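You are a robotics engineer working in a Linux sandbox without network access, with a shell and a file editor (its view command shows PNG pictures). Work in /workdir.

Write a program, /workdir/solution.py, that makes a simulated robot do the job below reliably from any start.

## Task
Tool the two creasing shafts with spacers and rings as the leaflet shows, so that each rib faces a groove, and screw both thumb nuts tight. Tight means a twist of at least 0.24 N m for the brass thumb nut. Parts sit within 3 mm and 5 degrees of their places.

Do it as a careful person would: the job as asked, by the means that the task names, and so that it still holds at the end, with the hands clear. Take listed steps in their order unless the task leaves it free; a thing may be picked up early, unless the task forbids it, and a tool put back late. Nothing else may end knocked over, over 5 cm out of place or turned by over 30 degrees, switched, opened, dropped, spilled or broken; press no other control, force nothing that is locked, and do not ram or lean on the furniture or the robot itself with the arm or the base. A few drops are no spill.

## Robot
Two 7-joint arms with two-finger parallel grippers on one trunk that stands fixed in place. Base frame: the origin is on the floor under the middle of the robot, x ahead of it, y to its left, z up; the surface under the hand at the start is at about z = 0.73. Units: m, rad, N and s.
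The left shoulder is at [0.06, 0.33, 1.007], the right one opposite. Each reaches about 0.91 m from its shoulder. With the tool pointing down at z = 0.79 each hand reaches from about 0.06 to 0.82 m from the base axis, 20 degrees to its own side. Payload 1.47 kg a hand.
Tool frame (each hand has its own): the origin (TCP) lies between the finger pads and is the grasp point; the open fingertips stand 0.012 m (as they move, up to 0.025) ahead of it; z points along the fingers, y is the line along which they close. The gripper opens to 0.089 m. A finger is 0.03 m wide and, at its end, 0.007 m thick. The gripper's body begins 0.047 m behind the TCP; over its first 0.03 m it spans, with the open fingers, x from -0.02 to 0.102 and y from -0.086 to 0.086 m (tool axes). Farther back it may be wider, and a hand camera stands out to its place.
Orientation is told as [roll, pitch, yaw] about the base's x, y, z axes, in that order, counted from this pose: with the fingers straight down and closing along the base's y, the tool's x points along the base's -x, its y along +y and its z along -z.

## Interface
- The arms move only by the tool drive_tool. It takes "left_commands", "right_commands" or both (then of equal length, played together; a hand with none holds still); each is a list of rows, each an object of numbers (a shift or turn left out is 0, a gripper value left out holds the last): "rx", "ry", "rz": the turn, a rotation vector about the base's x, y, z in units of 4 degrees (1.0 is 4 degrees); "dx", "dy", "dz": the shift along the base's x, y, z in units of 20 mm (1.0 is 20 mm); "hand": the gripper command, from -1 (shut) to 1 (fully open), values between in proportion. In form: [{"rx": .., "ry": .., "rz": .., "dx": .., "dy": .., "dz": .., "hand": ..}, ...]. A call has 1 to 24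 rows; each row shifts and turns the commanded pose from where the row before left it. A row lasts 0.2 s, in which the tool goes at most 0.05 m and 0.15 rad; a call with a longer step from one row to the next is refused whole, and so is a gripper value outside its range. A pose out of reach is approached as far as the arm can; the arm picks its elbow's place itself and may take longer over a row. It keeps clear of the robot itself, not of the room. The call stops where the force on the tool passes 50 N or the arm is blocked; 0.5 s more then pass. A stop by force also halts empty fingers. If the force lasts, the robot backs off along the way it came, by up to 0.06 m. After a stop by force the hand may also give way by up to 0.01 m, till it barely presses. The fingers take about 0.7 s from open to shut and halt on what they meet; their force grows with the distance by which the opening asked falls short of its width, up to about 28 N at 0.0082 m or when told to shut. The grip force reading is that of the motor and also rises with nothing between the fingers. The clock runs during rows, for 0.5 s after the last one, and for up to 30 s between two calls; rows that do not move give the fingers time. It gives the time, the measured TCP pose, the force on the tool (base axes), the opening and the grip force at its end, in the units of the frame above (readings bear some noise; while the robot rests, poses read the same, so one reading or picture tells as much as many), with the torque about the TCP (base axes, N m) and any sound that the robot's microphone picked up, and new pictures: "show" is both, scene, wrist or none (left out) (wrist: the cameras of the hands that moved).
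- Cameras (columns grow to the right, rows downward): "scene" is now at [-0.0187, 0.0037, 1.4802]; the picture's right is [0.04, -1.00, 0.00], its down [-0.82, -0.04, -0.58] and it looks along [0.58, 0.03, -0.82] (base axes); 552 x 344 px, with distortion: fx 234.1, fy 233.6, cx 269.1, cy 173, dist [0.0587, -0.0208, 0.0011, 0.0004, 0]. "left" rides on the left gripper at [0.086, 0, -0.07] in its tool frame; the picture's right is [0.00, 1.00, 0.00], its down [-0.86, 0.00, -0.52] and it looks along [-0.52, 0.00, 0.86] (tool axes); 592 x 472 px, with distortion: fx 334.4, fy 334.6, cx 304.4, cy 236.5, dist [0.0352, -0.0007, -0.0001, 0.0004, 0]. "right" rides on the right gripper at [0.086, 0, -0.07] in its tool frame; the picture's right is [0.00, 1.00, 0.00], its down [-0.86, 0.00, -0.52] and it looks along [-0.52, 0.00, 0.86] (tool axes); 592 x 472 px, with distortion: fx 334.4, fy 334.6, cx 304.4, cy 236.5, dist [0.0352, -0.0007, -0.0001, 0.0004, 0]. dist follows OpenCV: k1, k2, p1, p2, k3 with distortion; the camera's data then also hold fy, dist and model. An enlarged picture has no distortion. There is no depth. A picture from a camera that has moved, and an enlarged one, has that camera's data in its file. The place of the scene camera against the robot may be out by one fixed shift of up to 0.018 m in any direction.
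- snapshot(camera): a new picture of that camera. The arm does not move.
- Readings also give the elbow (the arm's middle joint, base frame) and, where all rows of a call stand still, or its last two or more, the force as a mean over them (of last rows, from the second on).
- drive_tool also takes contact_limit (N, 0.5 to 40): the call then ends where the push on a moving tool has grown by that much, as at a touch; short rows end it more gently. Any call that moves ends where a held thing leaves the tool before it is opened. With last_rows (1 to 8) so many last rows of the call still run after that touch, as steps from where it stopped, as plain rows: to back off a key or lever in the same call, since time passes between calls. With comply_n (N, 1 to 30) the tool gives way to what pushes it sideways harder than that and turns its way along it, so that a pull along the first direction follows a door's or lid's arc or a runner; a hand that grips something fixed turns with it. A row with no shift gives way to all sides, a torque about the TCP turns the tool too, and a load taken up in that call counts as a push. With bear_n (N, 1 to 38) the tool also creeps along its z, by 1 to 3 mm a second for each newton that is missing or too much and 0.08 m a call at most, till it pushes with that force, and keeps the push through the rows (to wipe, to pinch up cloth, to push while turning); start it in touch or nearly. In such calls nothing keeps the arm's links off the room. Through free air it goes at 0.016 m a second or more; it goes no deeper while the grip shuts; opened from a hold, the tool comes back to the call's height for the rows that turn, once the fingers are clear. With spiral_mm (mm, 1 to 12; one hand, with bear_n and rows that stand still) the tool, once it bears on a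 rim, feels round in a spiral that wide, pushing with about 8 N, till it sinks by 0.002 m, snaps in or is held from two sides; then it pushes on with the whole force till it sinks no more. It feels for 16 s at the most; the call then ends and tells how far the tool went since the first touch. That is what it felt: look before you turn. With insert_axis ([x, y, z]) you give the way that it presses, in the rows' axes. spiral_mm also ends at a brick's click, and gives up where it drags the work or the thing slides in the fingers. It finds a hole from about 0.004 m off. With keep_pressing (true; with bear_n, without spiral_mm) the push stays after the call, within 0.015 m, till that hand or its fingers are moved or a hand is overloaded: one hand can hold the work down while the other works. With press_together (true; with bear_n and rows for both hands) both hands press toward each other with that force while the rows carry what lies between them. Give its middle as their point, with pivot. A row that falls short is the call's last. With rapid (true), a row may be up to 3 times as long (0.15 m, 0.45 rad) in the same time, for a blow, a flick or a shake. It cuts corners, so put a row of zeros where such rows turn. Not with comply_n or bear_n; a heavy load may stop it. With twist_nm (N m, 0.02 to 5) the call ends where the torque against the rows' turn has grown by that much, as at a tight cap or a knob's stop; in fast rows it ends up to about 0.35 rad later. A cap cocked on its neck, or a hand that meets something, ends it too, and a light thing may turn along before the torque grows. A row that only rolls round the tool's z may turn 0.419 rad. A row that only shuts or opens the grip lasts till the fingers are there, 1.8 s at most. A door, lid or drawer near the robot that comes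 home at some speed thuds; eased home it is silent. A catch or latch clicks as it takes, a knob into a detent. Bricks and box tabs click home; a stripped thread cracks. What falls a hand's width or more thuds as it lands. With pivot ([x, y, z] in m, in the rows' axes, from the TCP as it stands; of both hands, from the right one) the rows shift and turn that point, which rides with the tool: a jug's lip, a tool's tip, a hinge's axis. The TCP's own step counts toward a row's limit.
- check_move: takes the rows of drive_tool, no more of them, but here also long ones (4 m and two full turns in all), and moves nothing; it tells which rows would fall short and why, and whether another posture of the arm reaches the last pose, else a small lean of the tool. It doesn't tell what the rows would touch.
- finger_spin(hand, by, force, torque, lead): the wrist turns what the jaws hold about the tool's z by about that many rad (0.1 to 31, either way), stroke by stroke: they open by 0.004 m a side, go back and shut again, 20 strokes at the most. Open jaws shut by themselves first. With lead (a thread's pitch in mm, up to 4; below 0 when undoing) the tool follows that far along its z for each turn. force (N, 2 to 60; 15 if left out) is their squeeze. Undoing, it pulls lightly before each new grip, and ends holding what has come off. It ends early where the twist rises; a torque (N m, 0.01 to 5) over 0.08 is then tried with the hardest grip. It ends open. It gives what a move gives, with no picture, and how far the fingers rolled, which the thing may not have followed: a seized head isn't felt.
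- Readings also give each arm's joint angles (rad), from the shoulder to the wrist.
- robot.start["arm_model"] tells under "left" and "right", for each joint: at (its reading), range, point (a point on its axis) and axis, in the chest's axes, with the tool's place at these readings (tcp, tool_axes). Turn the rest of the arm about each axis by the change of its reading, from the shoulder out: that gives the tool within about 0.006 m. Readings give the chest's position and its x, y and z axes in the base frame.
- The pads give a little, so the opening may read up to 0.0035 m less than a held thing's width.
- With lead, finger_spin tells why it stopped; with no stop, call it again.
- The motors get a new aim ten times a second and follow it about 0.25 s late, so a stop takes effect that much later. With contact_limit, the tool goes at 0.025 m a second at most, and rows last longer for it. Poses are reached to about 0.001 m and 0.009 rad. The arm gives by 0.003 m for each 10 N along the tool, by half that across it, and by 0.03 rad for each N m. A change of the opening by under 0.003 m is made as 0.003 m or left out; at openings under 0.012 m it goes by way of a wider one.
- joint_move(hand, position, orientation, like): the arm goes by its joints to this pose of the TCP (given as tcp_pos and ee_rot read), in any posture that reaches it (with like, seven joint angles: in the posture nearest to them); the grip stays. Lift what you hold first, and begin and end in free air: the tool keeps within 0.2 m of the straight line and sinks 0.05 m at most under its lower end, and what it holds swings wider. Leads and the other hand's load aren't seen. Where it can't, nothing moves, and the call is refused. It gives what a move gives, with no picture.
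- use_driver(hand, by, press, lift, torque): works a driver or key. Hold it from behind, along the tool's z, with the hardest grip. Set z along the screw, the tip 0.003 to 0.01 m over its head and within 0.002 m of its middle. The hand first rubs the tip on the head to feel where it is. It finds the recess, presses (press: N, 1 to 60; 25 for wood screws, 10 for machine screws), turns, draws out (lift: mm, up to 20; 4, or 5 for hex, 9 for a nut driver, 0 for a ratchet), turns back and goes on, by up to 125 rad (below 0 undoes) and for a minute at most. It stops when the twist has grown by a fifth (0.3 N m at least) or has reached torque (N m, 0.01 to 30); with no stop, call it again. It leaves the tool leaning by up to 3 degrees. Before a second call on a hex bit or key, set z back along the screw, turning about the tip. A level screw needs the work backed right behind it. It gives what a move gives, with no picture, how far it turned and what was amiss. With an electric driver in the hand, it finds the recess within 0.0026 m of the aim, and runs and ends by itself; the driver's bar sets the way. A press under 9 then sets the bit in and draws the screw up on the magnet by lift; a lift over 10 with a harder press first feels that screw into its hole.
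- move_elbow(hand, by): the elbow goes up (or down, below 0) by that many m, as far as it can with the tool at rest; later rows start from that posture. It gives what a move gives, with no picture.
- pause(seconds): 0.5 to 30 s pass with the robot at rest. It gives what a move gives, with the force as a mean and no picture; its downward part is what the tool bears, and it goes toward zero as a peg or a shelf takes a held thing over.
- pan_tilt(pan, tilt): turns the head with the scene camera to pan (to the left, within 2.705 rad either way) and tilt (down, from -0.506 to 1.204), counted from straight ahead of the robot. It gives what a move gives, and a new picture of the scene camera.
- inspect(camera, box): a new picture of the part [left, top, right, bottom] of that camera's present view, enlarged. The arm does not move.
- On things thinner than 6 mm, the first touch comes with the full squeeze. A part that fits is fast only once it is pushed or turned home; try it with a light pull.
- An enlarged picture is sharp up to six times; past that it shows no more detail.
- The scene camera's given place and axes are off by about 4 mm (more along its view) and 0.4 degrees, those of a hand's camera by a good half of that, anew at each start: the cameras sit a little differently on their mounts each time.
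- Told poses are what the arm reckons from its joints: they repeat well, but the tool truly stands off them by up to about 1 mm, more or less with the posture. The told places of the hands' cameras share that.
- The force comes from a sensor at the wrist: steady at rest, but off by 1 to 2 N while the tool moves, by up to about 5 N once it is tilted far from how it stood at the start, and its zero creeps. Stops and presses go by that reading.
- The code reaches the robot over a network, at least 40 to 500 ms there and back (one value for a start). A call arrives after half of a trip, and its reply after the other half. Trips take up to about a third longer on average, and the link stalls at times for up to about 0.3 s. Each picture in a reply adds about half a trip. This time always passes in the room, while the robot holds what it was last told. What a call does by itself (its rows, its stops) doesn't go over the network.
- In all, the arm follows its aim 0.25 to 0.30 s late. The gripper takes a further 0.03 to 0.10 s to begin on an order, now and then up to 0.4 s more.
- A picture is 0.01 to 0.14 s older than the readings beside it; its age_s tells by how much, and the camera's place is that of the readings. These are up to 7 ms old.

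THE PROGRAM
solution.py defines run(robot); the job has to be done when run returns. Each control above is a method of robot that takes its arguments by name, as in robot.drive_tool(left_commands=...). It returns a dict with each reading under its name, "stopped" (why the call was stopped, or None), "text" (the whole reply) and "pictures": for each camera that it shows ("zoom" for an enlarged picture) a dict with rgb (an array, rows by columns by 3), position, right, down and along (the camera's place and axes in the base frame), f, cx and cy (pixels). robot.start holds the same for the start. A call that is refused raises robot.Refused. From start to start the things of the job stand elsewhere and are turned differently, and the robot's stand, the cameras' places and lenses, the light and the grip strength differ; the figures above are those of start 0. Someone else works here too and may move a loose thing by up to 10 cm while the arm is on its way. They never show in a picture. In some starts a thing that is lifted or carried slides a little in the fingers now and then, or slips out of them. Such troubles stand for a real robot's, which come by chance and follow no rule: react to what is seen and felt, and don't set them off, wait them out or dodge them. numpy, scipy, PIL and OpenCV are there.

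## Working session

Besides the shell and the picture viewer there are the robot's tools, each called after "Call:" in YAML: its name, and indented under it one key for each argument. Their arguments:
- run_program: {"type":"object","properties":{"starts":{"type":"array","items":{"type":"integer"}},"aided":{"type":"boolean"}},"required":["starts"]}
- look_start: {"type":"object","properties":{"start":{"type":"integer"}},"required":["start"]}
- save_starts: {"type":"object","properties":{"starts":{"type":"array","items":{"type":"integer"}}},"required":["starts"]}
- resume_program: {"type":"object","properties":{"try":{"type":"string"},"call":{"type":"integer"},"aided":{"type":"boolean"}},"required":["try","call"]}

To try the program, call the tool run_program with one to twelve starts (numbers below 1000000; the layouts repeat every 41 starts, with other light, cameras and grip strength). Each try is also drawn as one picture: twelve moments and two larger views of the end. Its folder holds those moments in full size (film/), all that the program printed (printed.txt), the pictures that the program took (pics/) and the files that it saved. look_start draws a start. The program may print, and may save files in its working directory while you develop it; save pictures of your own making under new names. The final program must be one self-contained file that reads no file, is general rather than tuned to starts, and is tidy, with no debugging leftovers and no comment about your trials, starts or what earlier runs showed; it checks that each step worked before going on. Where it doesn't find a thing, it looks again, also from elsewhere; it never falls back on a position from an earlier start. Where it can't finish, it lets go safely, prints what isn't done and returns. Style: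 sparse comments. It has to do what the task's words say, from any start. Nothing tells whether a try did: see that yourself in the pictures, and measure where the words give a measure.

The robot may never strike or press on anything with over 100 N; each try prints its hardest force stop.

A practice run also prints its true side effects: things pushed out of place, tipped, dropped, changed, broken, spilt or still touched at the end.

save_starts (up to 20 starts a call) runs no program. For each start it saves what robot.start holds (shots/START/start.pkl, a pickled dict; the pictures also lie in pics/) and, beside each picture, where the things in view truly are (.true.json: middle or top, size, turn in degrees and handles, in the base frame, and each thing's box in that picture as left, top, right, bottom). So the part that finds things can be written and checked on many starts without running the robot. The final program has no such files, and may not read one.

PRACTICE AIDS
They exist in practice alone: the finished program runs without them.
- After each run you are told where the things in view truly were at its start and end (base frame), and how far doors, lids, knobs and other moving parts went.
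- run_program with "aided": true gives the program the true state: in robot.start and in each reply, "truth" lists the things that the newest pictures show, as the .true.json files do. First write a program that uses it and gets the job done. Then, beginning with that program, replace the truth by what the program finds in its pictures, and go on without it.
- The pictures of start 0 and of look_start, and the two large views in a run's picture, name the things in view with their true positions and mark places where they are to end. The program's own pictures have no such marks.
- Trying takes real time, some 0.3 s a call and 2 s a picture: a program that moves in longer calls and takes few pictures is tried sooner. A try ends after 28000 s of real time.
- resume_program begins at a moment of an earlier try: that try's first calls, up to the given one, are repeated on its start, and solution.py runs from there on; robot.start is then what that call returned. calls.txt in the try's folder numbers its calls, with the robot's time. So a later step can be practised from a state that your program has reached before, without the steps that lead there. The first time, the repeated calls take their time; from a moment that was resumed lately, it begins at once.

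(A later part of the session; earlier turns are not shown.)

```bash
cd /workdir && cat src/00* src/10_vision.py src/20_stand.py
```

```text
import cv2
import numpy as np
from scipy.spatial.transform import Rotation
def unit(v):
    return v / np.linalg.norm(v, axis=-1, keepdims=True)


def wrap(a):
    return (a + np.pi) % (2 * np.pi) - np.pi


def heading(v):
    return float(np.arctan2(v[1], v[0]))


def toward(angle):
    return np.array([np.cos(angle), np.sin(angle), 0.0])


def turn(rotvec):
    return Rotation.from_rotvec(rotvec).as_matrix()


class Pose:
    def __init__(self, p, R=None):
        self.p = np.array(p, float)
        self.R = np.eye(3) if R is None else np.array(R, float)

    def __call__(self, points):
        return np.asarray(points) @ self.R.T + self.p

    def __mul__(self, other):
        return Pose(self(other.p), self.R @ other.R)

    def inverse(self):
        return Pose(-self.R.T @ self.p, self.R.T)

    def nudged(self, step):
        return self * Pose(step[:3], turn(step[3:6]))

    @property
    def yaw(self):
        return heading(self.R[:, 0])

    @property
    def lean(self):
        return float(np.arccos(np.clip(self.R[2, 2], -1, 1)))


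def upright(p, yaw=0.0):
    return Pose(p, turn([0, 0, yaw]))


class View:
    """A picture with its camera; mount is the correction of the camera's told pose."""

    def __init__(self, picture, mount=None):
        self.rgb = np.asarray(picture["rgb"], np.float32)
        self.size = np.array(self.rgb.shape[1::-1])
        axes = np.column_stack([picture[k] for k in ("right", "down", "along")])
        self.told = Pose(picture["position"], Rotation.from_matrix(axes).as_matrix())
        self.camera = self.told if mount is None else self.told.nudged(mount)
        self.f = np.array([picture["f"], picture.get("fy", picture["f"])], float)
        self.c = np.array([picture["cx"], picture["cy"]], float)
        self.dist = np.array(picture.get("dist", np.zeros(5)), float)
        self.soft = cv2.GaussianBlur(self.rgb, (0, 0), 0.8)
        self.fields = {}

    def project(self, points, camera=None):
        camera = camera or self.camera
        local = (np.asarray(points) - camera.p) @ camera.R
        depth = np.maximum(local[..., 2], 1e-3)
        x, y = np.clip(local[..., 0] / depth, -3, 3), np.clip(local[..., 1] / depth, -3, 3)
        k1, k2, p1, p2, k3 = self.dist
        r2 = np.minimum(x * x + y * y, 2.5)
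        gain = 1 + r2 * (k1 + r2 * (k2 + r2 * k3))
        u = x * gain + 2 * p1 * x * y + p2 * (r2 + 2 * x * x)
        v = y * gain + 2 * p2 * x * y + p1 * (r2 + 2 * y * y)
        return np.stack([u, v], -1) * self.f + self.c

    def rays(self, pixels):
        matrix = np.array([[self.f[0], 0, self.c[0]], [0, self.f[1], self.c[1]], [0, 0, 1]])
        flat = cv2.undistortPoints(np.array(pixels, float).reshape(-1, 1, 2), matrix, self.dist)[:, 0]
        return np.column_stack([flat, np.ones(len(flat))]) @ self.camera.R.T

    def on_level(self, pixels, z):
        rays = self.rays(pixels)
        return self.camera.p + rays * ((z - self.camera.p[2]) / np.minimum(rays[:, 2], -1e-3))[:, None]

    def inside(self, pixels, margin=1):
        return np.all((pixels >= margin) & (pixels <= self.size - 1 - margin), axis=-1)

    def sample(self, pixels, image=None):
        image = self.soft if image is None else image
        grid = np.asarray(pixels, np.float32)
        shape = grid.shape[:-1]
        grid = grid.reshape(shape[0], -1, 2)
        values = cv2.remap(image, grid, None, cv2.INTER_LINEAR, borderMode=cv2.BORDER_REPLICATE)
        return values.reshape(shape + image.shape[2:])

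    def colours(self, points):
        return self.sample(self.project(points))

    def scale(self, point):
        """Pixels per metre at a point."""
        return self.f[0] / max((point - self.camera.p) @ self.camera.R[:, 2], 1e-3)


# An outline is an array of rows [x, y, z, tangent x, y, z] in its thing's own frame.
def arc(radius, z, middle=0.0, half=np.pi, count=48):
    a = middle + half * (2 * (np.arange(count) + 0.5) / count - 1)
    zero = np.zeros(count)
    return np.column_stack([radius * np.cos(a), radius * np.sin(a), zero + z, -np.sin(a), np.cos(a), zero])


def segment(a, b, count, inset=0.08):
    a, b = np.array(a, float), np.array(b, float)
    points = a + np.linspace(inset, 1 - inset, count)[:, None] * (b - a)
    return np.hstack([points, np.tile(unit(b - a), (count, 1))])


def flanks(radius, low, high, eye, count):
    """The two lines in which an upright cylinder is seen to end."""
    spread = np.arccos(min(radius / max(np.hypot(eye[0], eye[1]), 1e-6), 1.0))
    feet = [radius * toward(heading(eye) + side * spread) for side in (-1, 1)]
    return np.vstack([segment(f + [0, 0, low], f + [0, 0, high], count) for f in feet])


def frame(x0, x1, y0, y1, z, step):
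    corners = [(x0, y0, z), (x1, y0, z), (x1, y1, z), (x0, y1, z)]
    sides = zip(corners, corners[1:] + corners[:1])
    return np.vstack([segment(a, b, max(3, int(np.linalg.norm(np.subtract(a, b)) / step))) for a, b in sides])


def normals_of(view, pose, outline):
    pixels = view.project(pose(outline[:, :3]))
    along = unit(view.project(pose(outline[:, :3] + 1e-4 * outline[:, 3:])) - pixels + 1e-12)
    return pixels, along[:, ::-1] * [1, -1], along


def edge_profiles(view, pose, outline, reach):
    """Edge strength across each point of an outline, from -reach to reach pixels."""
    pixels, across, along = normals_of(view, pose, outline)
    offsets = np.arange(-np.ceil(reach) - 1, np.ceil(reach) + 1.25, 0.5)
    grid = pixels[:, None] + offsets[None, :, None] * across[:, None]
    profile = np.mean([view.sample(grid + k * along[:, None]) for k in (-1.5, 0, 1.5)], axis=0)
    profile = np.sqrt(profile + 12)
    strength = np.linalg.norm(profile[:, 4:] - profile[:, :-4], axis=2)
    return pixels, across, offsets[2:-2], strength * view.inside(grid[:, 2:-2], 2)


class Matches:
    """Edges found in one picture near the points of an outline."""

    def __init__(self, view, pose, outline, reach):
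        pixels, across, offsets, strength = edge_profiles(view, pose, outline, reach)
        middle = strength[:, 1:-1]
        peaks = (middle >= strength[:, :-2]) & (middle > strength[:, 2:]) & (middle > 0.35)
        merit = peaks * np.sqrt(middle) * np.exp(-0.5 * (offsets[1:-1] / (0.6 * reach)) ** 2)
        best = merit.argmax(axis=1) + 1
        rows = np.arange(len(best))
        left, top, right = (strength[rows, best + k] for k in (-1, 0, 1))
        shift = offsets[best] + 0.25 * (right - left) / np.maximum(2 * top - left - right, 1e-6)
        visible = view.inside(pixels, 3)
        keep = peaks.any(axis=1) & visible
        self.view, self.visible = view, int(visible.sum())
        self.points, self.across = outline[keep, :3], across[keep]
        self.pixels = (pixels + shift[:, None] * across)[keep]
        self.weight = np.sqrt(np.minimum(top[keep] / 1.5, 1.0))

    def errors(self, pose, camera=None):
        return np.sum((self.view.project(pose(self.points), camera) - self.pixels) * self.across, axis=1)

    def support(self, pose, within):
        return float(np.sum(np.abs(self.errors(pose)) < within)) / max(self.visible, 20)


def robust_solve(errors, weight, spread, noise, start=None):
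    """Parameters with a zero-mean prior of the given spread that minimise the errors, outliers aside."""
    spread = np.asarray(spread, float)
    x = np.zeros(len(spread)) if start is None else np.array(start, float)
    free = np.flatnonzero(spread > 0)
    for _ in range(2):
        base = errors(x)
        slopes = np.column_stack([(errors(x + 1e-5 * np.eye(len(x))[i]) - base) / 1e-5 for i in free])
        step = np.zeros(len(free))
        for _ in range(6):
            w = weight ** 2 / (noise ** 2 + (base + slopes @ step) ** 2)
            prior = 1 / spread[free] ** 2
            step = -np.linalg.solve(slopes.T @ (slopes * w[:, None]) + np.diag(prior),
                                    slopes.T @ (w * base) + prior * x[free])
        x[free] += step
    return x


def fit(views, shape, pose, spread, reaches):
    """Pull a shape's outline onto the pictures' edges; gives the pose and the share of edges found."""
    x = np.zeros(6)
    for reach in reaches:
        now = pose.nudged(x)
        found = [Matches(v, now, shape(now.inverse()(v.camera.p)), max(reach * v.scale(now.p), 2.0)) for v in views]
        weight = np.concatenate([m.weight for m in found])
        if len(weight) < 12:
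            return now, 0.0
        noise = max(0.25 * reach * views[0].scale(now.p), 0.6)
        x = robust_solve(lambda y: np.concatenate([m.errors(pose.nudged(y)) for m in found]), weight, spread, noise, x)
    now = pose.nudged(x)
    return now, float(np.mean([m.support(now, max(0.0004 * m.view.scale(now.p), 0.9)) for m in found]))


def lattice(*axes):
    return np.stack(np.meshgrid(*axes, indexing="ij"), -1).reshape(-1, len(axes))


def span(half, step):
    return np.arange(-round(half / step), round(half / step) + 1) * step


def ramp(value, low, high):
    return np.clip((value - low) / (high - low), 0, 1)


def chroma(rgb):
    logs = np.log(rgb + 4.0)
    return np.stack([logs[..., 0] - logs[..., 1], logs[..., 2] - logs[..., 1]], -1)


def edge_field(image, blur):
    """Edge direction as a double angle, near unit length at clear edges."""
    smooth = cv2.GaussianBlur(np.sqrt(image + 12), (0, 0), blur)
    gx, gy = (cv2.Sobel(smooth, cv2.CV_32F, *order) * blur / 8 for order in ((1, 0), (0, 1)))
    xx, yy, xy = (gx * gx).sum(2), (gy * gy).sum(2), (gx * gy).sum(2)
    return np.dstack([xx - yy, 2 * xy]) / (xx + yy + 0.25 ** 2)[..., None]


def edge_scores(view, shape, pose, steps, grain):
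    """How well the outline lies on edges after each of the given small changes of a pose."""
    blur = round(max(0.8, grain * view.scale(pose.p)), 1)
    if blur not in view.fields:
        view.fields[blur] = edge_field(view.rgb, blur)
    outline = shape(pose.inverse()(view.camera.p))
    across = normals_of(view, pose, outline)[1]
    double = np.column_stack([across[:, 0] ** 2 - across[:, 1] ** 2, 2 * across[:, 0] * across[:, 1]])
    points = np.einsum("kij,nj->kni", turn(steps[:, 3:]), outline[:, :3]) + steps[:, None, :3]
    return np.maximum((view.sample(view.project(pose(points)), view.fields[blur]) * double).sum(2), 0).mean(1)


def best_pose(view, shape, pose, steps, grain):
    scores = edge_scores(view, shape, pose, steps, grain) - 0.08 * np.linalg.norm(steps[:, 3:5], axis=1)
    return pose.nudged(steps[scores.argmax()])


class Plan:
    """A picture laid onto a level plane."""

    def __init__(self, view, middle, half, z, step):
        self.x, self.y = (middle[i] + span(half[i], step) for i in (0, 1))
        self.z, self.step = z, step
        pixels = view.project(lattice(self.x, self.y, [z]).reshape(len(self.x), len(self.y), 3))
        blur = 0.4 * step * view.scale(np.r_[middle[:2], z])
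        self.rgb = view.sample(pixels, cv2.GaussianBlur(view.rgb, (0, 0), max(blur, 0.4)))
        self.seen = view.inside(pixels)

    def offsets(self, half):
        return np.meshgrid(span(half, self.step), span(half, self.step), indexing="ij")

    def mean_over(self, image, kernel):
        kernel = kernel.astype(np.float32)
        return cv2.filter2D(image.astype(np.float32), -1, kernel / np.abs(kernel).sum(), borderType=cv2.BORDER_CONSTANT)

    def peaks(self, score, least, apart):
        size = 2 * int(apart / self.step) + 1
        score = score.astype(np.float32)
        found = np.argwhere((score >= cv2.dilate(score, np.ones((size, size)))) & (score > least) & self.seen)
        found = sorted(found, key=lambda ij: -score[tuple(ij)])
        return [(float(score[i, j]), np.array([self.x[i], self.y[j], self.z])) for i, j in found]
# The stand's frame lies in the middle of its plate's top; the flats face its -y.
PLATE = np.array([0.12, 0.045, 0.02])
SHAFT_X = {"rib": -0.062, "groove": 0.062}
TIP = 0.1342
LEAD = 0.0015 / (2 * np.pi)


def label_outline(x):
    return frame(x - 0.02, x + 0.02, -0.042, -0.03, 0.0, 0.004)


def stand_shape(stacks=None):
    """Outline of the stand as seen from an eye; stacks holds the height of the parts on each shaft."""
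    def shape(eye):
        x, y = PLATE[:2] - 0.0004
        pieces = [label_outline(at) for at in SHAFT_X.values()]
        for side in (-1, 1):
            if side * eye[1] < y:
                pieces.append(segment((-x, side * y, 0), (x, side * y, 0), 40, 0.02))
            if side * eye[0] < x:
                pieces.append(segment((side * x, -y, 0), (side * x, y, 0), 15, 0.05))
        outline = np.vstack(pieces)
        for name, at in SHAFT_X.items():
            stack = stacks[name] if stacks else 0.0
            outline = outline[~hidden_by_post(outline, eye, at, 0.011, TIP)]
            if stack:
                outline = outline[~hidden_by_post(outline, eye, at, 0.025, stack)]
        for name, at in SHAFT_X.items():
            if not stacks or stacks[name] < TIP - 0.01:
                tip = tip_outline(eye - [at, 0, 0], not stacks or stacks[name] < 0.108)
                outline = np.vstack([outline, tip + [at, 0, 0, 0, 0, 0]])
        return outline
    return shape


def hidden_by_post(outline, eye, at, radius, height):
    share = np.linspace(0, 1, 24)[:, None, None] * min(height / max(eye[2], 1e-3), 1)
    path = outline[:, :3] + share * (eye - outline[:, :3])
    return np.any(np.hypot(path[..., 0] - at, path[..., 1]) < radius, axis=0)


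def tip_outline(eye, bare):
    near = heading(eye)
    pieces = [flanks(0.00495, 0.119, 0.132, eye, 10), arc(0.004, TIP, count=24), arc(0.00495, 0.1338, near, 1.2, 8)]
    if bare:
        for radius, z in ((0.0099, 0.1088), (0.0075, 0.1132)):
            rim = arc(radius, z, np.pi / 2, 2.1, 24)
            pieces.append(rim[unit(rim[:, :2]) @ toward(near)[:2] > -0.3])
    return np.vstack(pieces)


def measure_tip(view, foot, stack):
    """The tip of the shaft that stands near a pose, and its support."""
    def shape(eye):
        return tip_outline(eye, stack < 0.108)

    pose = best_pose(view, shape, foot, lattice(span(0.005, 0.0005), span(0.005, 0.0005), [0], [0], [0], [0]), 0.0003)
    pose, support = fit([view], shape, pose, [0.002, 0.002, 0, 0, 0, 0], (0.001, 0.0006, 0.0004))
    return pose([0, 0, TIP]), support


def calibrate(pictures, stand, stacks):
    """Mount correction of a hand's camera, with the stand's pose, from pictures at several turns of the wrist."""
    shape = stand_shape(stacks)
    spread = np.r_[0.003, 0.003, 0.005, [0.005] * 3, 0.004, 0.004, 0, 0, 0, 0.03, [0.0004] * 3 * len(pictures)]
    x = np.zeros(len(spread))

    def mount(y, index):
        return y[:6] + np.r_[y[12 + 3 * index:15 + 3 * index], 0, 0, 0]

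    for reach in (0.008, 0.006, 0.004, 0.002, 0.001):
        pose = stand.nudged(x[6:12])
        views = [View(p, mount(x, i)) for i, p in enumerate(pictures)]
        found = [Matches(v, pose, shape(pose.inverse()(v.camera.p)), max(2.5, reach * v.scale(pose.p))) for v in views]

        def errors(y):
            moved = stand.nudged(y[6:12])
            return np.concatenate([m.errors(moved, m.view.told.nudged(mount(y, i))) for i, m in enumerate(found)])

        x = robust_solve(errors, np.concatenate([m.weight for m in found]), spread, max(0.6, 400 * reach), x)
    support = float(np.sum(np.abs(errors(x)) < 1.0)) / max(sum(m.visible for m in found), 1)
    return x[:6], stand.nudged(x[6:12]), support
```

```bash
cd /workdir && cat src/30_parts.py src/35_bench.py src/40_hand.py
```

```text
class Kind:
    def __init__(self, name, radius, bore, height, width, hue=None, faint=0.3):
        self.name, self.radius, self.bore, self.height, self.width = name, radius, bore, height, width
        self.hue, self.faint = hue, faint
        self.keyed = hue is None
        self.opening = width + 0.016

    def resting(self, lean):
        """Height of the part's middle when it touches the table at a lean."""
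        return 0.48 * self.width * abs(np.sin(lean)) + 0.5 * self.height * abs(np.cos(lean))


# A part's frame lies in the middle of its top face; a ring's mark and flat face its -y.
RED = Kind("red spacer", 0.01685, 0.01045, 0.012, 0.035, np.radians(-13), 0.45)
GREEN = Kind("green spacer", 0.01685, 0.01045, 0.030, 0.035, np.radians(-147))
BLUE = Kind("blue spacer", 0.01685, 0.01045, 0.020, 0.035, np.radians(147))
NUT = Kind("thumb nut", 0.0173, 0.0053, 0.016, 0.036, np.radians(-70))
RIB = Kind("rib ring", 0.0226, 0.01035, 0.014, 0.048)
GROOVE = Kind("groove ring", 0.0226, 0.01035, 0.014, 0.048)
KINDS = (RED, GREEN, BLUE, NUT, RIB, GROOVE)


class Part:
    """A part posed by the face that was seen; if it is inverted, that face is its underside."""

    def __init__(self, kind, pose, inverted=False, support=1.0, colour=1.0):
        self.kind, self.pose, self.inverted = kind, pose, inverted
        self.support, self.merit = support, support * colour
        self.marked = kind.keyed and not inverted
        self.flat = pose.lean < 0.33
        self.middle, self.foot = pose([0, 0, -kind.height / 2]), pose([0, 0, -kind.height])

    def distance(self, point):
        return float(np.linalg.norm((self.middle - point)[:2]))


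def likeness(kind, rgb, cast):
    """How well colours suit a kind's top face; cast is the chroma of the mat in that camera."""
    c = chroma(rgb) - cast
    if kind.keyed:
        return ramp(np.linalg.norm(c - [0.09, 0.085], axis=-1), 0.13, 0.07)
    off = np.abs(wrap(np.arctan2(c[..., 1], c[..., 0]) - kind.hue))
    return ramp(np.linalg.norm(c, axis=-1), kind.faint - 0.05, kind.faint + 0.15) * ramp(off, 0.62, 0.4)


def mat_likeness(rgb, cast):
    return ramp(np.linalg.norm(chroma(rgb) - cast, axis=-1), 0.13, 0.07)


def part_shape(kind, marked=False, on_shaft=False):
    def shape(eye):
        near, r, low = heading(eye), kind.radius, -kind.height
        pieces = [arc(r, 0, near + np.pi, 1.15, 22)]
        if kind.keyed:
            pieces.append(arc(0.023, -0.0006, near, np.pi - 1.2, 34))
            pieces.append(arc(0.0253, -0.007, near, 1.5, 26) if kind is RIB else arc(0.023, low + 0.0006, near, 1.3, 22))
            pieces.append(arc(kind.bore, 0, np.pi / 2, 2.3, 26) if marked else arc(kind.bore, 0, count=30))
            if marked:
                pieces.append(segment((-0.005, -0.008, 0), (0.005, -0.008, 0), 8))
                pieces += [segment((x, -0.0097, 0), (x, -0.0212, 0), 14) for x in (-0.0016, 0.0016)]
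                pieces += [segment((-0.0016, y, 0), (0.0016, y, 0), 2, 0.3) for y in (-0.0097, -0.0212)]
        elif kind is NUT:
            pieces += [arc(0.0178, -0.0008, near, np.pi - 1.2, 30), arc(0.0178, -0.0108, near, 1.3, 20),
                       arc(kind.bore, 0, count=24)]
        else:
            pieces += [arc(r, 0, near, np.pi - 1.2, 34), arc(r, low + 0.0004, near, 1.35, 24),
                       arc(kind.bore, 0, count=30), flanks(r, low, 0, eye, int(kind.height / 0.003))]
        outline = np.vstack(pieces)
        if on_shaft:
            behind = outline[:, :2] @ toward(near)[:2] < 0
            outline = outline[~(behind & (np.abs(outline[:, :2] @ toward(near + np.pi / 2)[:2]) < 0.0115))]
        return outline
    return shape


def face_points(kind, middle=0.0, half=np.pi):
    inner, outer = kind.bore + 0.002, kind.radius - 0.0022
    return np.vstack([arc(r, 0, middle, half, 24)[:, :3] for r in np.linspace(inner, outer, 3)])


def colour_merit(view, cast, kind, pose, half=np.pi):
    near = heading(pose.inverse()(view.camera.p))
    face = view.colours(pose(face_points(kind, near, half)))
    merit = float(likeness(kind, face, cast).mean())
    if kind.keyed:
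        rib = view.colours(pose(arc(0.0243, -0.0052, near, 1.1, 20)[:, :3]))
        yellow = float(likeness(NUT, rib, cast).mean())
        if kind is RIB:
            return min(0.3 + merit, 1.0, 1.4 * yellow)
        around = view.colours(pose(arc(0.031, -0.002, near + np.pi, 2.0, 24)[:, :3]))
        dark = max(ramp(np.median(face) / (np.percentile(around, 70) + 1), 1.05, 0.8), ramp(np.median(face), 70, 45))
        merit = min(0.3 + merit, 1.0) * (1 - yellow) * float(dark)
    return merit


def find_mark(view, kind, pose):
    """The pose turned so that the ring's mark faces -y, or None."""
    angles = np.radians(np.arange(0, 360, 2.0))
    spokes = np.array([toward(a) for a in angles])[:, None] * np.linspace(0.012, 0.0195, 6)[:, None]
    rgb = view.colours(pose(spokes))
    signal = np.median(chroma(rgb)[..., 0] if kind is RIB else np.log(rgb.mean(2) + 20), axis=1)
    bump = np.minimum(signal - np.roll(signal, 9), signal - np.roll(signal, -9))
    bump = (np.roll(bump, 1) + bump + np.roll(bump, -1)) / 3
    if bump.max() < 0.12:
        return None
    near = np.maximum(bump - 0.5 * bump.max(), 0) * (np.cos(angles - angles[bump.argmax()]) > 0.95)
    return pose.nudged([0, 0, 0, 0, 0, np.angle(np.sum(near * np.exp(1j * angles))) + np.pi / 2])


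def refine(view, cast, kind, pose, spread, on_shaft=False):
    pose, support = fit([view], part_shape(kind, False, on_shaft), pose, spread, (0.0016, 0.001, 0.0006))
    marked = find_mark(view, kind, pose) if kind.keyed else None
    if marked:
        pose, support = fit([view], part_shape(kind, True, on_shaft), marked, np.r_[spread[:5], 0.05], (0.0008, 0.0005))
    colour = colour_merit(view, cast, kind, pose, 1.4 if on_shaft else np.pi)
    return Part(kind, pose, kind.keyed and not marked, support, colour)


def measure_lying(view, cast, kind, point):
    """A part near a point of the table, lying flat or propped on the mat's edge."""
    pose, shape = upright(point), part_shape(kind)
    shifts = span(0.005, 0.001)
    flat = best_pose(view, shape, pose, lattice(shifts, shifts, [0], [0], [0], [0]), 0.0006)
    part = refine(view, cast, kind, flat, [0.002, 0.002, 0.001, 0.01, 0.01, 0])
    if part.support < 0.8:
        leans = span(0.27, 0.09)
        propped = best_pose(view, shape, pose, lattice(shifts, shifts, [-0.001], leans, leans, [0]), 0.0006)
        other = refine(view, cast, kind, propped, [0.002, 0.002, 0.001, 0.08, 0.08, 0])
        if other.support > part.support + 0.08:
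            return other
    return part


def measure_again(view, cast, part):
    return measure_lying(view, cast, part.kind, part.pose.p)


def measure_held(view, cast, kind, pose):
    """A part near a pose whose y lies along the grip: it may have slid and swung between the pads."""
    shape = part_shape(kind)
    near = best_pose(view, shape, pose, lattice(span(0.003, 0.0005), span(0.001, 0.0005), [0], [0], [0], [0]), 0.0004)
    part = refine(view, cast, kind, near, [0.001, 0.001, 0.0004, 0.003, 0.005, 0])
    if part.support < 0.75:
        steps = lattice(span(0.014, 0.001), [0], span(0.009, 0.001), [0], span(0.42, 0.06), [0])
        other = refine(view, cast, kind, best_pose(view, shape, pose, steps, 0.0006), [0.002, 0.001, 0.002, 0.005, 0.06, 0])
        if other.support > part.support + 0.08:
            return other
    return part


def measure_seated(view, cast, kind, pose):
    """A part on a shaft, near the height of a pose."""
    steps = lattice(span(0.0015, 0.0005), span(0.0015, 0.0005), span(0.006, 0.001), [0], [0], [0])
    near = best_pose(view, part_shape(kind, on_shaft=True), pose, steps, 0.0005)
    return refine(view, cast, kind, near, [0.0005, 0.0005, 0.002, 0, 0, 0], on_shaft=True)


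def find_parts(view, cast, middle, half, hidden):
    """Parts that lie on the level of the middle, within half of it and not at hidden places."""
    parts = []
    for kind in KINDS:
        plan = Plan(view, middle, np.add(half, 0.04), middle[2] + kind.height, 0.0015)
        dx, dy = plan.offsets(0.036)
        r = np.hypot(dx, dy)
        like = likeness(kind, plan.rgb, cast) * plan.seen
        score = plan.mean_over(like, (r > kind.bore + 0.001) & (r < kind.radius - 0.001))
        score -= (0.3 if kind.keyed else 0.7) * plan.mean_over(like, np.abs(r - kind.radius - 0.008) < 0.003)
        field = edge_field(plan.rgb, 0.8)
        rims = (np.abs(r - kind.radius) < 0.001) | (np.abs(r - kind.bore) < 0.001)
        double = 2 * np.arctan2(dx, dy)
        for channel, wave in enumerate((np.cos(double), np.sin(double))):
            score += 0.6 * plan.mean_over(field[..., channel], rims * wave)
        points = [point for _, point in plan.peaks(score, 0.75 if kind.keyed else 0.55, 0.02)
                  if np.all(np.abs(point[:2] - middle[:2]) <= half)
                  and view.inside(view.project(point + arc(kind.radius, 0, count=8)[:, :3])).all()
                  and not hidden(point - [0, 0, kind.height])
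                  and colour_merit(view, cast, kind, upright(point)) > 0.25]
        parts += [measure_lying(view, cast, kind, point) for point in points[:8]]
    return distinct([part for part in parts if part.merit > 0.45])


def distinct(parts):
    kept = []
    for part in sorted(parts, key=lambda p: -p.merit):
        if all(other.distance(part.middle) > 0.027 for other in kept):
            kept.append(part)
    return kept


def mat_cast(view, middle, half):
    plan = Plan(view, middle, half, middle[2], 0.006)
    values = chroma(plan.rgb[plan.seen])
    cast = np.median(values, axis=0)
    for radius in (0.15, 0.08, 0.05):
        close = np.linalg.norm(values - cast, axis=1) < radius
        cast = np.median(values[close], axis=0) if close.any() else cast
    return cast
# The leaflet's frame lies in the middle of its lower edge; it leans back along its x.
SHEET = np.array([(0, 0.21, 0.002), (0, -0.21, 0.002), (0.15, -0.21, 0.263), (0.15, 0.21, 0.263)])


def sheet_points(across, up):
    """Points of the leaflet's face, given as shares of its width from the left and of its height."""
    return SHEET[0] + np.multiply.outer(across, SHEET[1] - SHEET[0]) + np.multiply.outer(up, SHEET[3] - SHEET[0])


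def sheet_shape(eye):
    return np.vstack([segment(a, b, 30, 0.03) for a, b in zip(SHEET, np.roll(SHEET, -1, 0))])


def find_leaflet(view, level):
    """The place where a sheet of the leaflet's size is brighter than its surroundings and its dark panel."""
    bright = np.log(view.soft.min(axis=2) + 10)
    white = np.percentile(bright[:view.size[1] // 2], 98)
    t = np.linspace(0.08, 0.92, 6)

    def rim(inset):
        sides = [(t, 0 * t + inset), (t, 0 * t + 1 - inset), (0 * t + inset * 0.7, t), (0 * t + 1 - inset * 0.7, t)]
        return np.vstack([sheet_points(*side) for side in sides])

    panel = 0.62 + 0.3 * t
    points = np.vstack([rim(0.022), sheet_points(0.75 + 0.2 * t, 0.33 + 0 * t), sheet_points(0.33 + 0.13 * t, 0.2 + 0 * t),
                        rim(-0.04), sheet_points(panel, 0.09 + 0 * t), sheet_points(panel, 0.18 + 0 * t)])
    feet = lattice(0.75 + span(0.36, 0.008), span(0.45, 0.008), [level])
    best = (0.0, None)
    for yaw in span(0.3, 0.06):
        pixels = view.project(feet[:, None] + upright([0, 0, 0], yaw)(points))
        inner, outer = np.split(view.sample(pixels, bright), 2, axis=1)
        score = np.clip(inner - outer, -0.3, 0.3) + 0.3 * np.minimum(inner - white + 0.3, 0)
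        score = score.mean(axis=1) * view.inside(pixels).mean(axis=1)
        if score.max() > best[0]:
            best = (score.max(), upright(feet[score.argmax()], yaw))
    if best[0] < 0.13:
        return None
    return fit([view], sheet_shape, best[1], [0.01, 0.01, 0, 0, 0, 0.05], (0.012, 0.006))[0]


def spot_stand(view, leaflet, level):
    """Rough pose of the stand's blue plate, either way round."""
    middle = np.array([0.55, 0.0, level])
    plan = Plan(view, middle, (0.4, 0.55), level + PLATE[2], 0.004)
    blue = likeness(BLUE, plan.rgb, mat_cast(view, leaflet([-0.15, 0, 0]), (0.13, 0.3))) * plan.seen
    blue *= leaflet.inverse()(lattice(plan.x, plan.y, [level]))[:, 0].reshape(blue.shape) < 0.01
    dx, dy = plan.offsets(0.16)
    best = (0.4, None)
    for yaw in np.radians(np.arange(0, 180, 5)):
        outside = np.maximum(np.abs(dx * np.cos(yaw) + dy * np.sin(yaw)) - PLATE[0],
                             np.abs(dy * np.cos(yaw) - dx * np.sin(yaw)) - PLATE[1])
        score = plan.mean_over(blue, outside < 0) - plan.mean_over(blue, (outside > 0.002) & (outside < 0.02))
        for value, point in plan.peaks(score, best[0], 0.1)[:1]:
            best = (value, upright(point, yaw))
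    return best[1]


def measure_stand(view, rough, stacks=None):
    """The stand near a rough pose, turned the way its yellow label says; gives the pose and its support."""
    shape, options = stand_shape(stacks), []
    cast = mat_cast(view, rough.p - [0, 0, PLATE[2]], (0.16, 0.2))
    label = lattice(SHAFT_X["rib"] + span(0.015, 0.005), -0.036 + span(0.003, 0.003), [0])
    steps = lattice(span(0.018, 0.002), span(0.018, 0.002), [0], [0], [0], span(0.075, 0.025))
    for half_turn in (0, np.pi):
        pose = best_pose(view, shape, rough.nudged([0, 0, 0, 0, 0, half_turn]), steps, 0.001)
        pose, support = fit([view], shape, pose, [0.004, 0.004, 0.012, 0, 0, 0.03], (0.005, 0.003, 0.002, 0.0012))
        yellow = float(likeness(NUT, view.colours(pose(label)), cast).mean())
        options.append((support + yellow, pose, support * (yellow > 0.2)))
    return max(options, key=lambda option: option[0])[1:]


def square(middle, half, height=0.0):
    """Corners of an upright box that stands on the middle."""
    half = np.broadcast_to(half, 2)
    return middle + lattice([-half[0], half[0]], [-half[1], half[1]], [0, height])


class Bench:
    """What is known of the table: the mat, the leaflet, the stand and the loose parts."""

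    def __init__(self):
        self.level = 0.735
        self.leaflet = self.stand = self.mat = self.open_mat = None
        self.stacks = dict.fromkeys(SHAFT_X, 0.0)
        self.parts, self.strays = [], set()

    def shaft(self, name, height):
        return self.stand([SHAFT_X[name], 0, height])

    def loose(self, kind):
        return [part for part in self.parts if part.kind is kind]

    def note(self, found):
        self.parts = found + [old for old in self.parts if all(old.distance(new.middle) > 0.027 for new in found)]

    def forget(self, part):
        self.parts = [other for other in self.parts if other is not part]

    def floor(self, part):
        """The height of what a part lies on."""
        low = part.middle[2] - part.kind.resting(part.pose.lean)
        return low if low > self.level + 0.008 else float(np.clip(low, self.level - 0.002, self.level))

    def avoid(self, spot):
        self.open_mat = self.open_mat[np.linalg.norm((self.open_mat - spot)[:, :2], axis=1) > 0.05]

    def map_mat(self, view):
        """Finds the mat and the patches of it that look bare; gives its chroma."""
        near = self.leaflet([-0.17, 0, 0])
        cast = mat_cast(view, near, (0.14, 0.3))
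        plan = Plan(view, near, (0.35, 0.65), self.level, 0.005)
        like = (mat_likeness(plan.rgb, cast) > 0.4) & plan.seen
        labels = cv2.connectedComponents(like.astype(np.uint8), connectivity=4)[1]
        points = lattice(plan.x, plan.y, [self.level]).reshape(like.shape + (3,))
        close = like & (np.linalg.norm(points - self.stand.p, axis=2) < 0.2)
        mat = labels == np.bincount(labels[close], minlength=2).argmax()
        bare = plan.mean_over(mat, np.hypot(*plan.offsets(0.035)) < 0.035) > 0.97
        self.mat, self.open_mat = points[mat], points[::3, ::3][bare[::3, ::3]]
        return cast

    def parts_in(self, view, cast, middle, half):
        bodies = [self.leaflet(SHEET), self.stand(square(np.zeros(3), PLATE[:2], -PLATE[2]))]
        bodies += [square(self.shaft(name, 0), 0.018, height) for name, height in self.stacks.items() if height]
        hulls = [cv2.convexHull(view.project(corners).astype(np.float32)) for corners in bodies]
        edge = self.mat[:, 0].min() - 0.05

        def hidden(point):
            pixel = tuple(map(float, view.project(point)))
            return point[0] < edge or any(cv2.pointPolygonTest(hull, pixel, False) >= 0 for hull in hulls)

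        return find_parts(view, cast, np.r_[middle[:2], self.level], half, hidden)

    def obstacles(self, near, but=None, within=0.2):
        """Balls [x, y, z, radius] that stand for all that a hand could meet near a point, but one part or shaft."""
        x, y = PLATE[:2]
        groups = [(self.stand([p for a in (-1, 1) for p in lattice(span(x, 0.006), [a * y], [0])]), 0.0),
                  (self.stand([p for a in (-1, 1) for p in lattice([a * x], span(y, 0.005), [0])]), 0.0),
                  (self.leaflet(sheet_points(*lattice(np.linspace(0, 1, 22), np.linspace(0, 1, 16)).T)), 0.011)]
        for name, stack in self.stacks.items():
            if name != but:
                groups += [([self.shaft(name, z)], 0.026 if z < stack else 0.012) for z in np.arange(0, TIP, 0.008)]
        for part in self.parts:
            if part is not but and part.distance(near) < within:
                depths = (0, 0.008) if part.flat else np.linspace(0, part.kind.height, 3)
                groups += [(part.pose(arc(part.kind.width / 2 + 0.0005, -z, count=24)[:, :3]), 0.0) for z in depths]
        balls = np.vstack([np.c_[points, np.full(len(points), radius)] for points, radius in groups])
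        apart = np.linalg.norm(balls[:, :2] - near[:2], axis=1)
        return balls[apart < np.where(balls[:, 2] > self.level + 0.06, 0.45, within)]

    def free_spots(self, but=None):
        """Bare places of the mat, well apart, those that both arms reach best first."""
        points = self.open_mat
        points = points[self.leaflet.inverse()(points)[:, 0] < -0.07]
        points = points[np.max(np.abs(self.stand.inverse()(points)[:, :2]) - PLATE[:2], axis=1) > 0.05]
        for part in self.parts:
            if part is not but:
                points = points[np.linalg.norm(points[:, :2] - part.middle[:2], axis=1) > 0.065]
        spots = []
        for point in points[np.argsort(np.hypot(points[:, 0] - 0.35, 1.5 * points[:, 1]))]:
            if all(np.linalg.norm(point[:2] - other[:2]) > 0.05 for other in spots):
                spots.append(np.r_[point[:2], self.level])
        return spots
SIDES = {"left": 1, "right": -1}
SHOULDERS = {hand: np.array([0.06, 0.33 * side, 1.007]) for hand, side in SIDES.items()}
RESTS = {hand: np.array([0.28, 0.56 * side, 1.08]) for hand, side in SIDES.items()}
OTHER = {"left": "right", "right": "left"}
UPPER_ARM, FOREARM, FLANGE, CRANK = 0.29767, 0.35116, 0.2468, 0.076
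FINGERS_DOWN = np.diag([-1.0, 1.0, -1.0])
UP = np.array([0.0, 0.0, 1.0])
WIDEST = 0.089


def fingertip(width):
    """How far the fingertips stand ahead of the TCP."""
    return np.sqrt(0.055 ** 2 - (width / 2 - 0.009035) ** 2) - 0.03


def tool_axes(azimuth, tilt):
    """Axes of a tool that points down, its camera's side heading to azimuth and raised by tilt."""
    c, s, ct, st = np.broadcast_arrays(np.cos(azimuth), np.sin(azimuth), np.cos(tilt), np.sin(tilt))
    rows = [(c * ct, s, c * st), (s * ct, -c, s * st), (st, 0 * c, -ct)]
    return np.stack([np.stack(row, -1) for row in rows], -2)


def tilt_of(tool):
    return float(np.arcsin(tool.R[2, 0]))


def wrist(hand, tool):
    """Where the wrist joint lies, and the roll of the tool from the stance with its camera outermost."""
    hub = tool.p - FLANGE * tool.R[..., 2]
    local = np.einsum("...i,...ij->...j", hub - SHOULDERS[hand], tool.R)
    outward = np.einsum("...ij,...j->...i", tool.R[..., :2], unit(local[..., :2]))
    return hub - CRANK * outward, np.arctan2(local[..., 1], local[..., 0])


def stretch(hand, tool):
    return np.linalg.norm(wrist(hand, tool)[0] - SHOULDERS[hand], axis=-1)


def slack(hand, tool):
    """How well tool poses lie within an arm's range and away from the other arm; below zero they don't."""
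    length = stretch(hand, tool)
    margins = [UPPER_ARM + FOREARM - length, length - 0.16, 0.1 * (2.85 - np.abs(wrist(hand, tool)[1]))]
    margins += [np.linalg.norm((tool.p - at[OTHER[hand]])[..., :2], axis=-1) - 0.27 for at in (SHOULDERS, RESTS)]
    return np.min(margins, axis=0)


def posture(hand, tool):
    """Joint angles that come near a tool pose with the elbow upright."""
    point, roll = wrist(hand, tool)
    span_to = point - SHOULDERS[hand]
    cosine = (span_to @ span_to - UPPER_ARM ** 2 - FOREARM ** 2) / (2 * UPPER_ARM * FOREARM)
    bend = np.arccos(np.clip(cosine, -1, 1))
    lift = np.arctan2(np.hypot(*span_to[:2]), span_to[2]) - np.angle(UPPER_ARM + FOREARM * np.exp(1j * bend)) - 0.1773
    elbow = bend + 0.3998
    pitch = np.pi - lift - elbow - np.arcsin(tool.R[:, 2] @ toward(heading(span_to)))
    return np.array([-SIDES[hand] * heading(span_to), lift, 0, elbow, 0, pitch, SIDES[hand] * roll])


def hand_boxes(width):
    """The hand in its own frame as boxes, each from and to in x, |y| and z."""
    half = width / 2
    return np.array([(-0.0155, 0.0155, half, half + 0.009, 0.008, fingertip(width)),
                     (-0.0155, 0.0155, half, half + 0.015, -0.025, 0.008),
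                     (-0.02, 0.02, 0.016, 0.06 + 0.34 * width, -0.08, -0.025),
                     (-0.042, 0.042, -1, 0.057, -0.15, -0.043),
                     (-0.062, 0.0, -1, 0.022, -0.125, -0.078),
                     (0.0, 0.117, -1, 0.03, -0.125, -0.058),
                     (-0.058, 0.058, -1, 0.058, -0.29, -0.15)])


def clearance(hand, tool, width, balls):
    """Least gap between obstacles and the hand or forearm, for each of a row of tool poses."""
    local = np.einsum("kni,kij->knj", balls[:, :3] - tool.p[:, None], tool.R, optimize=True)
    local[..., 1] = np.abs(local[..., 1])
    gaps = [np.linalg.norm(np.maximum(np.maximum(box[::2] - local, local - box[1::2]), 0), axis=2)
            for box in hand_boxes(width)]
    point = wrist(hand, tool)[0]
    for back in np.arange(0, 0.25, 0.06):
        middle = point + back * unit(SHOULDERS[hand] - point)
        gaps.append(np.linalg.norm(balls[:, :3] - middle[:, None], axis=2) - 0.065)
    return (np.min(gaps, axis=0) - balls[:, 3]).min(axis=1, initial=1.0)


class Hold:
    """How a part sits in the fingers: upright at a tilt of the tool, with its foot at a point of the tool."""

    def __init__(self, kind, tilt, foot=None, spin=0.0):
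        self.kind, self.tilt, self.spin = kind, tilt, spin
        if foot is None:
            aside = np.clip(-0.02 * tilt, -0.009, 0.009)
            rise = max(0.004 if kind is NUT else 0.002, kind.height - 0.014) + (0.0155 - abs(aside)) * abs(np.sin(tilt))
            foot = np.array([aside, 0, fingertip(kind.width)]) - rise * tool_axes(0, tilt)[2]
        self.foot = foot

    @classmethod
    def above(cls, kind, tilt, middle, height):
        """The hold in which a point of the tool, the part's middle, is at a height above the foot."""
        return cls(kind, tilt, middle - height * tool_axes(0, tilt)[2])

    def tool(self, foot, azimuth):
        axes = tool_axes(azimuth, self.tilt)
        return Pose(foot - axes @ self.foot, axes)

    def part(self, tool):
        axes = tool.R @ tool_axes(0, self.tilt).T @ turn([0, 0, self.spin])
        return Pose(tool(self.foot) + self.kind.height * axes[:, 2], axes)

    def seen_as(self, tool, part):
        """This hold, corrected by a sight of the part."""
        axes = tool_axes(0, self.tilt) @ tool.R.T @ part.pose.R
        tilt = self.tilt + np.arctan2(axes[0, 2], axes[2, 2])
        spin = heading((tool_axes(0, tilt) @ tool.R.T @ part.pose.R)[:, 0]) if part.marked else self.spin
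        return Hold(self.kind, tilt, tool.inverse()(part.foot), spin)

    def hover(self, tip, azimuth):
        """The tool pose above a shaft from which its tip is seen past the part."""
        aside = np.stack([np.cos(azimuth), np.sin(azimuth), 0 * azimuth], -1) * (0.018 + 0.045 * max(self.tilt, 0))
        return self.tool(tip + 0.04 * UP - aside, azimuth)

    def deepest(self, tip, seat):
        """The lowest place of the part's foot on a shaft: its seat, or where the tip nears the palm."""
        return np.r_[tip[:2], max(seat, tip[2] - (self.foot[2] + 0.04) / np.cos(self.tilt))]


def raised(tool, z):
    p = np.array(tool.p)
    p[..., 2] = z
    return Pose(p, tool.R)
```

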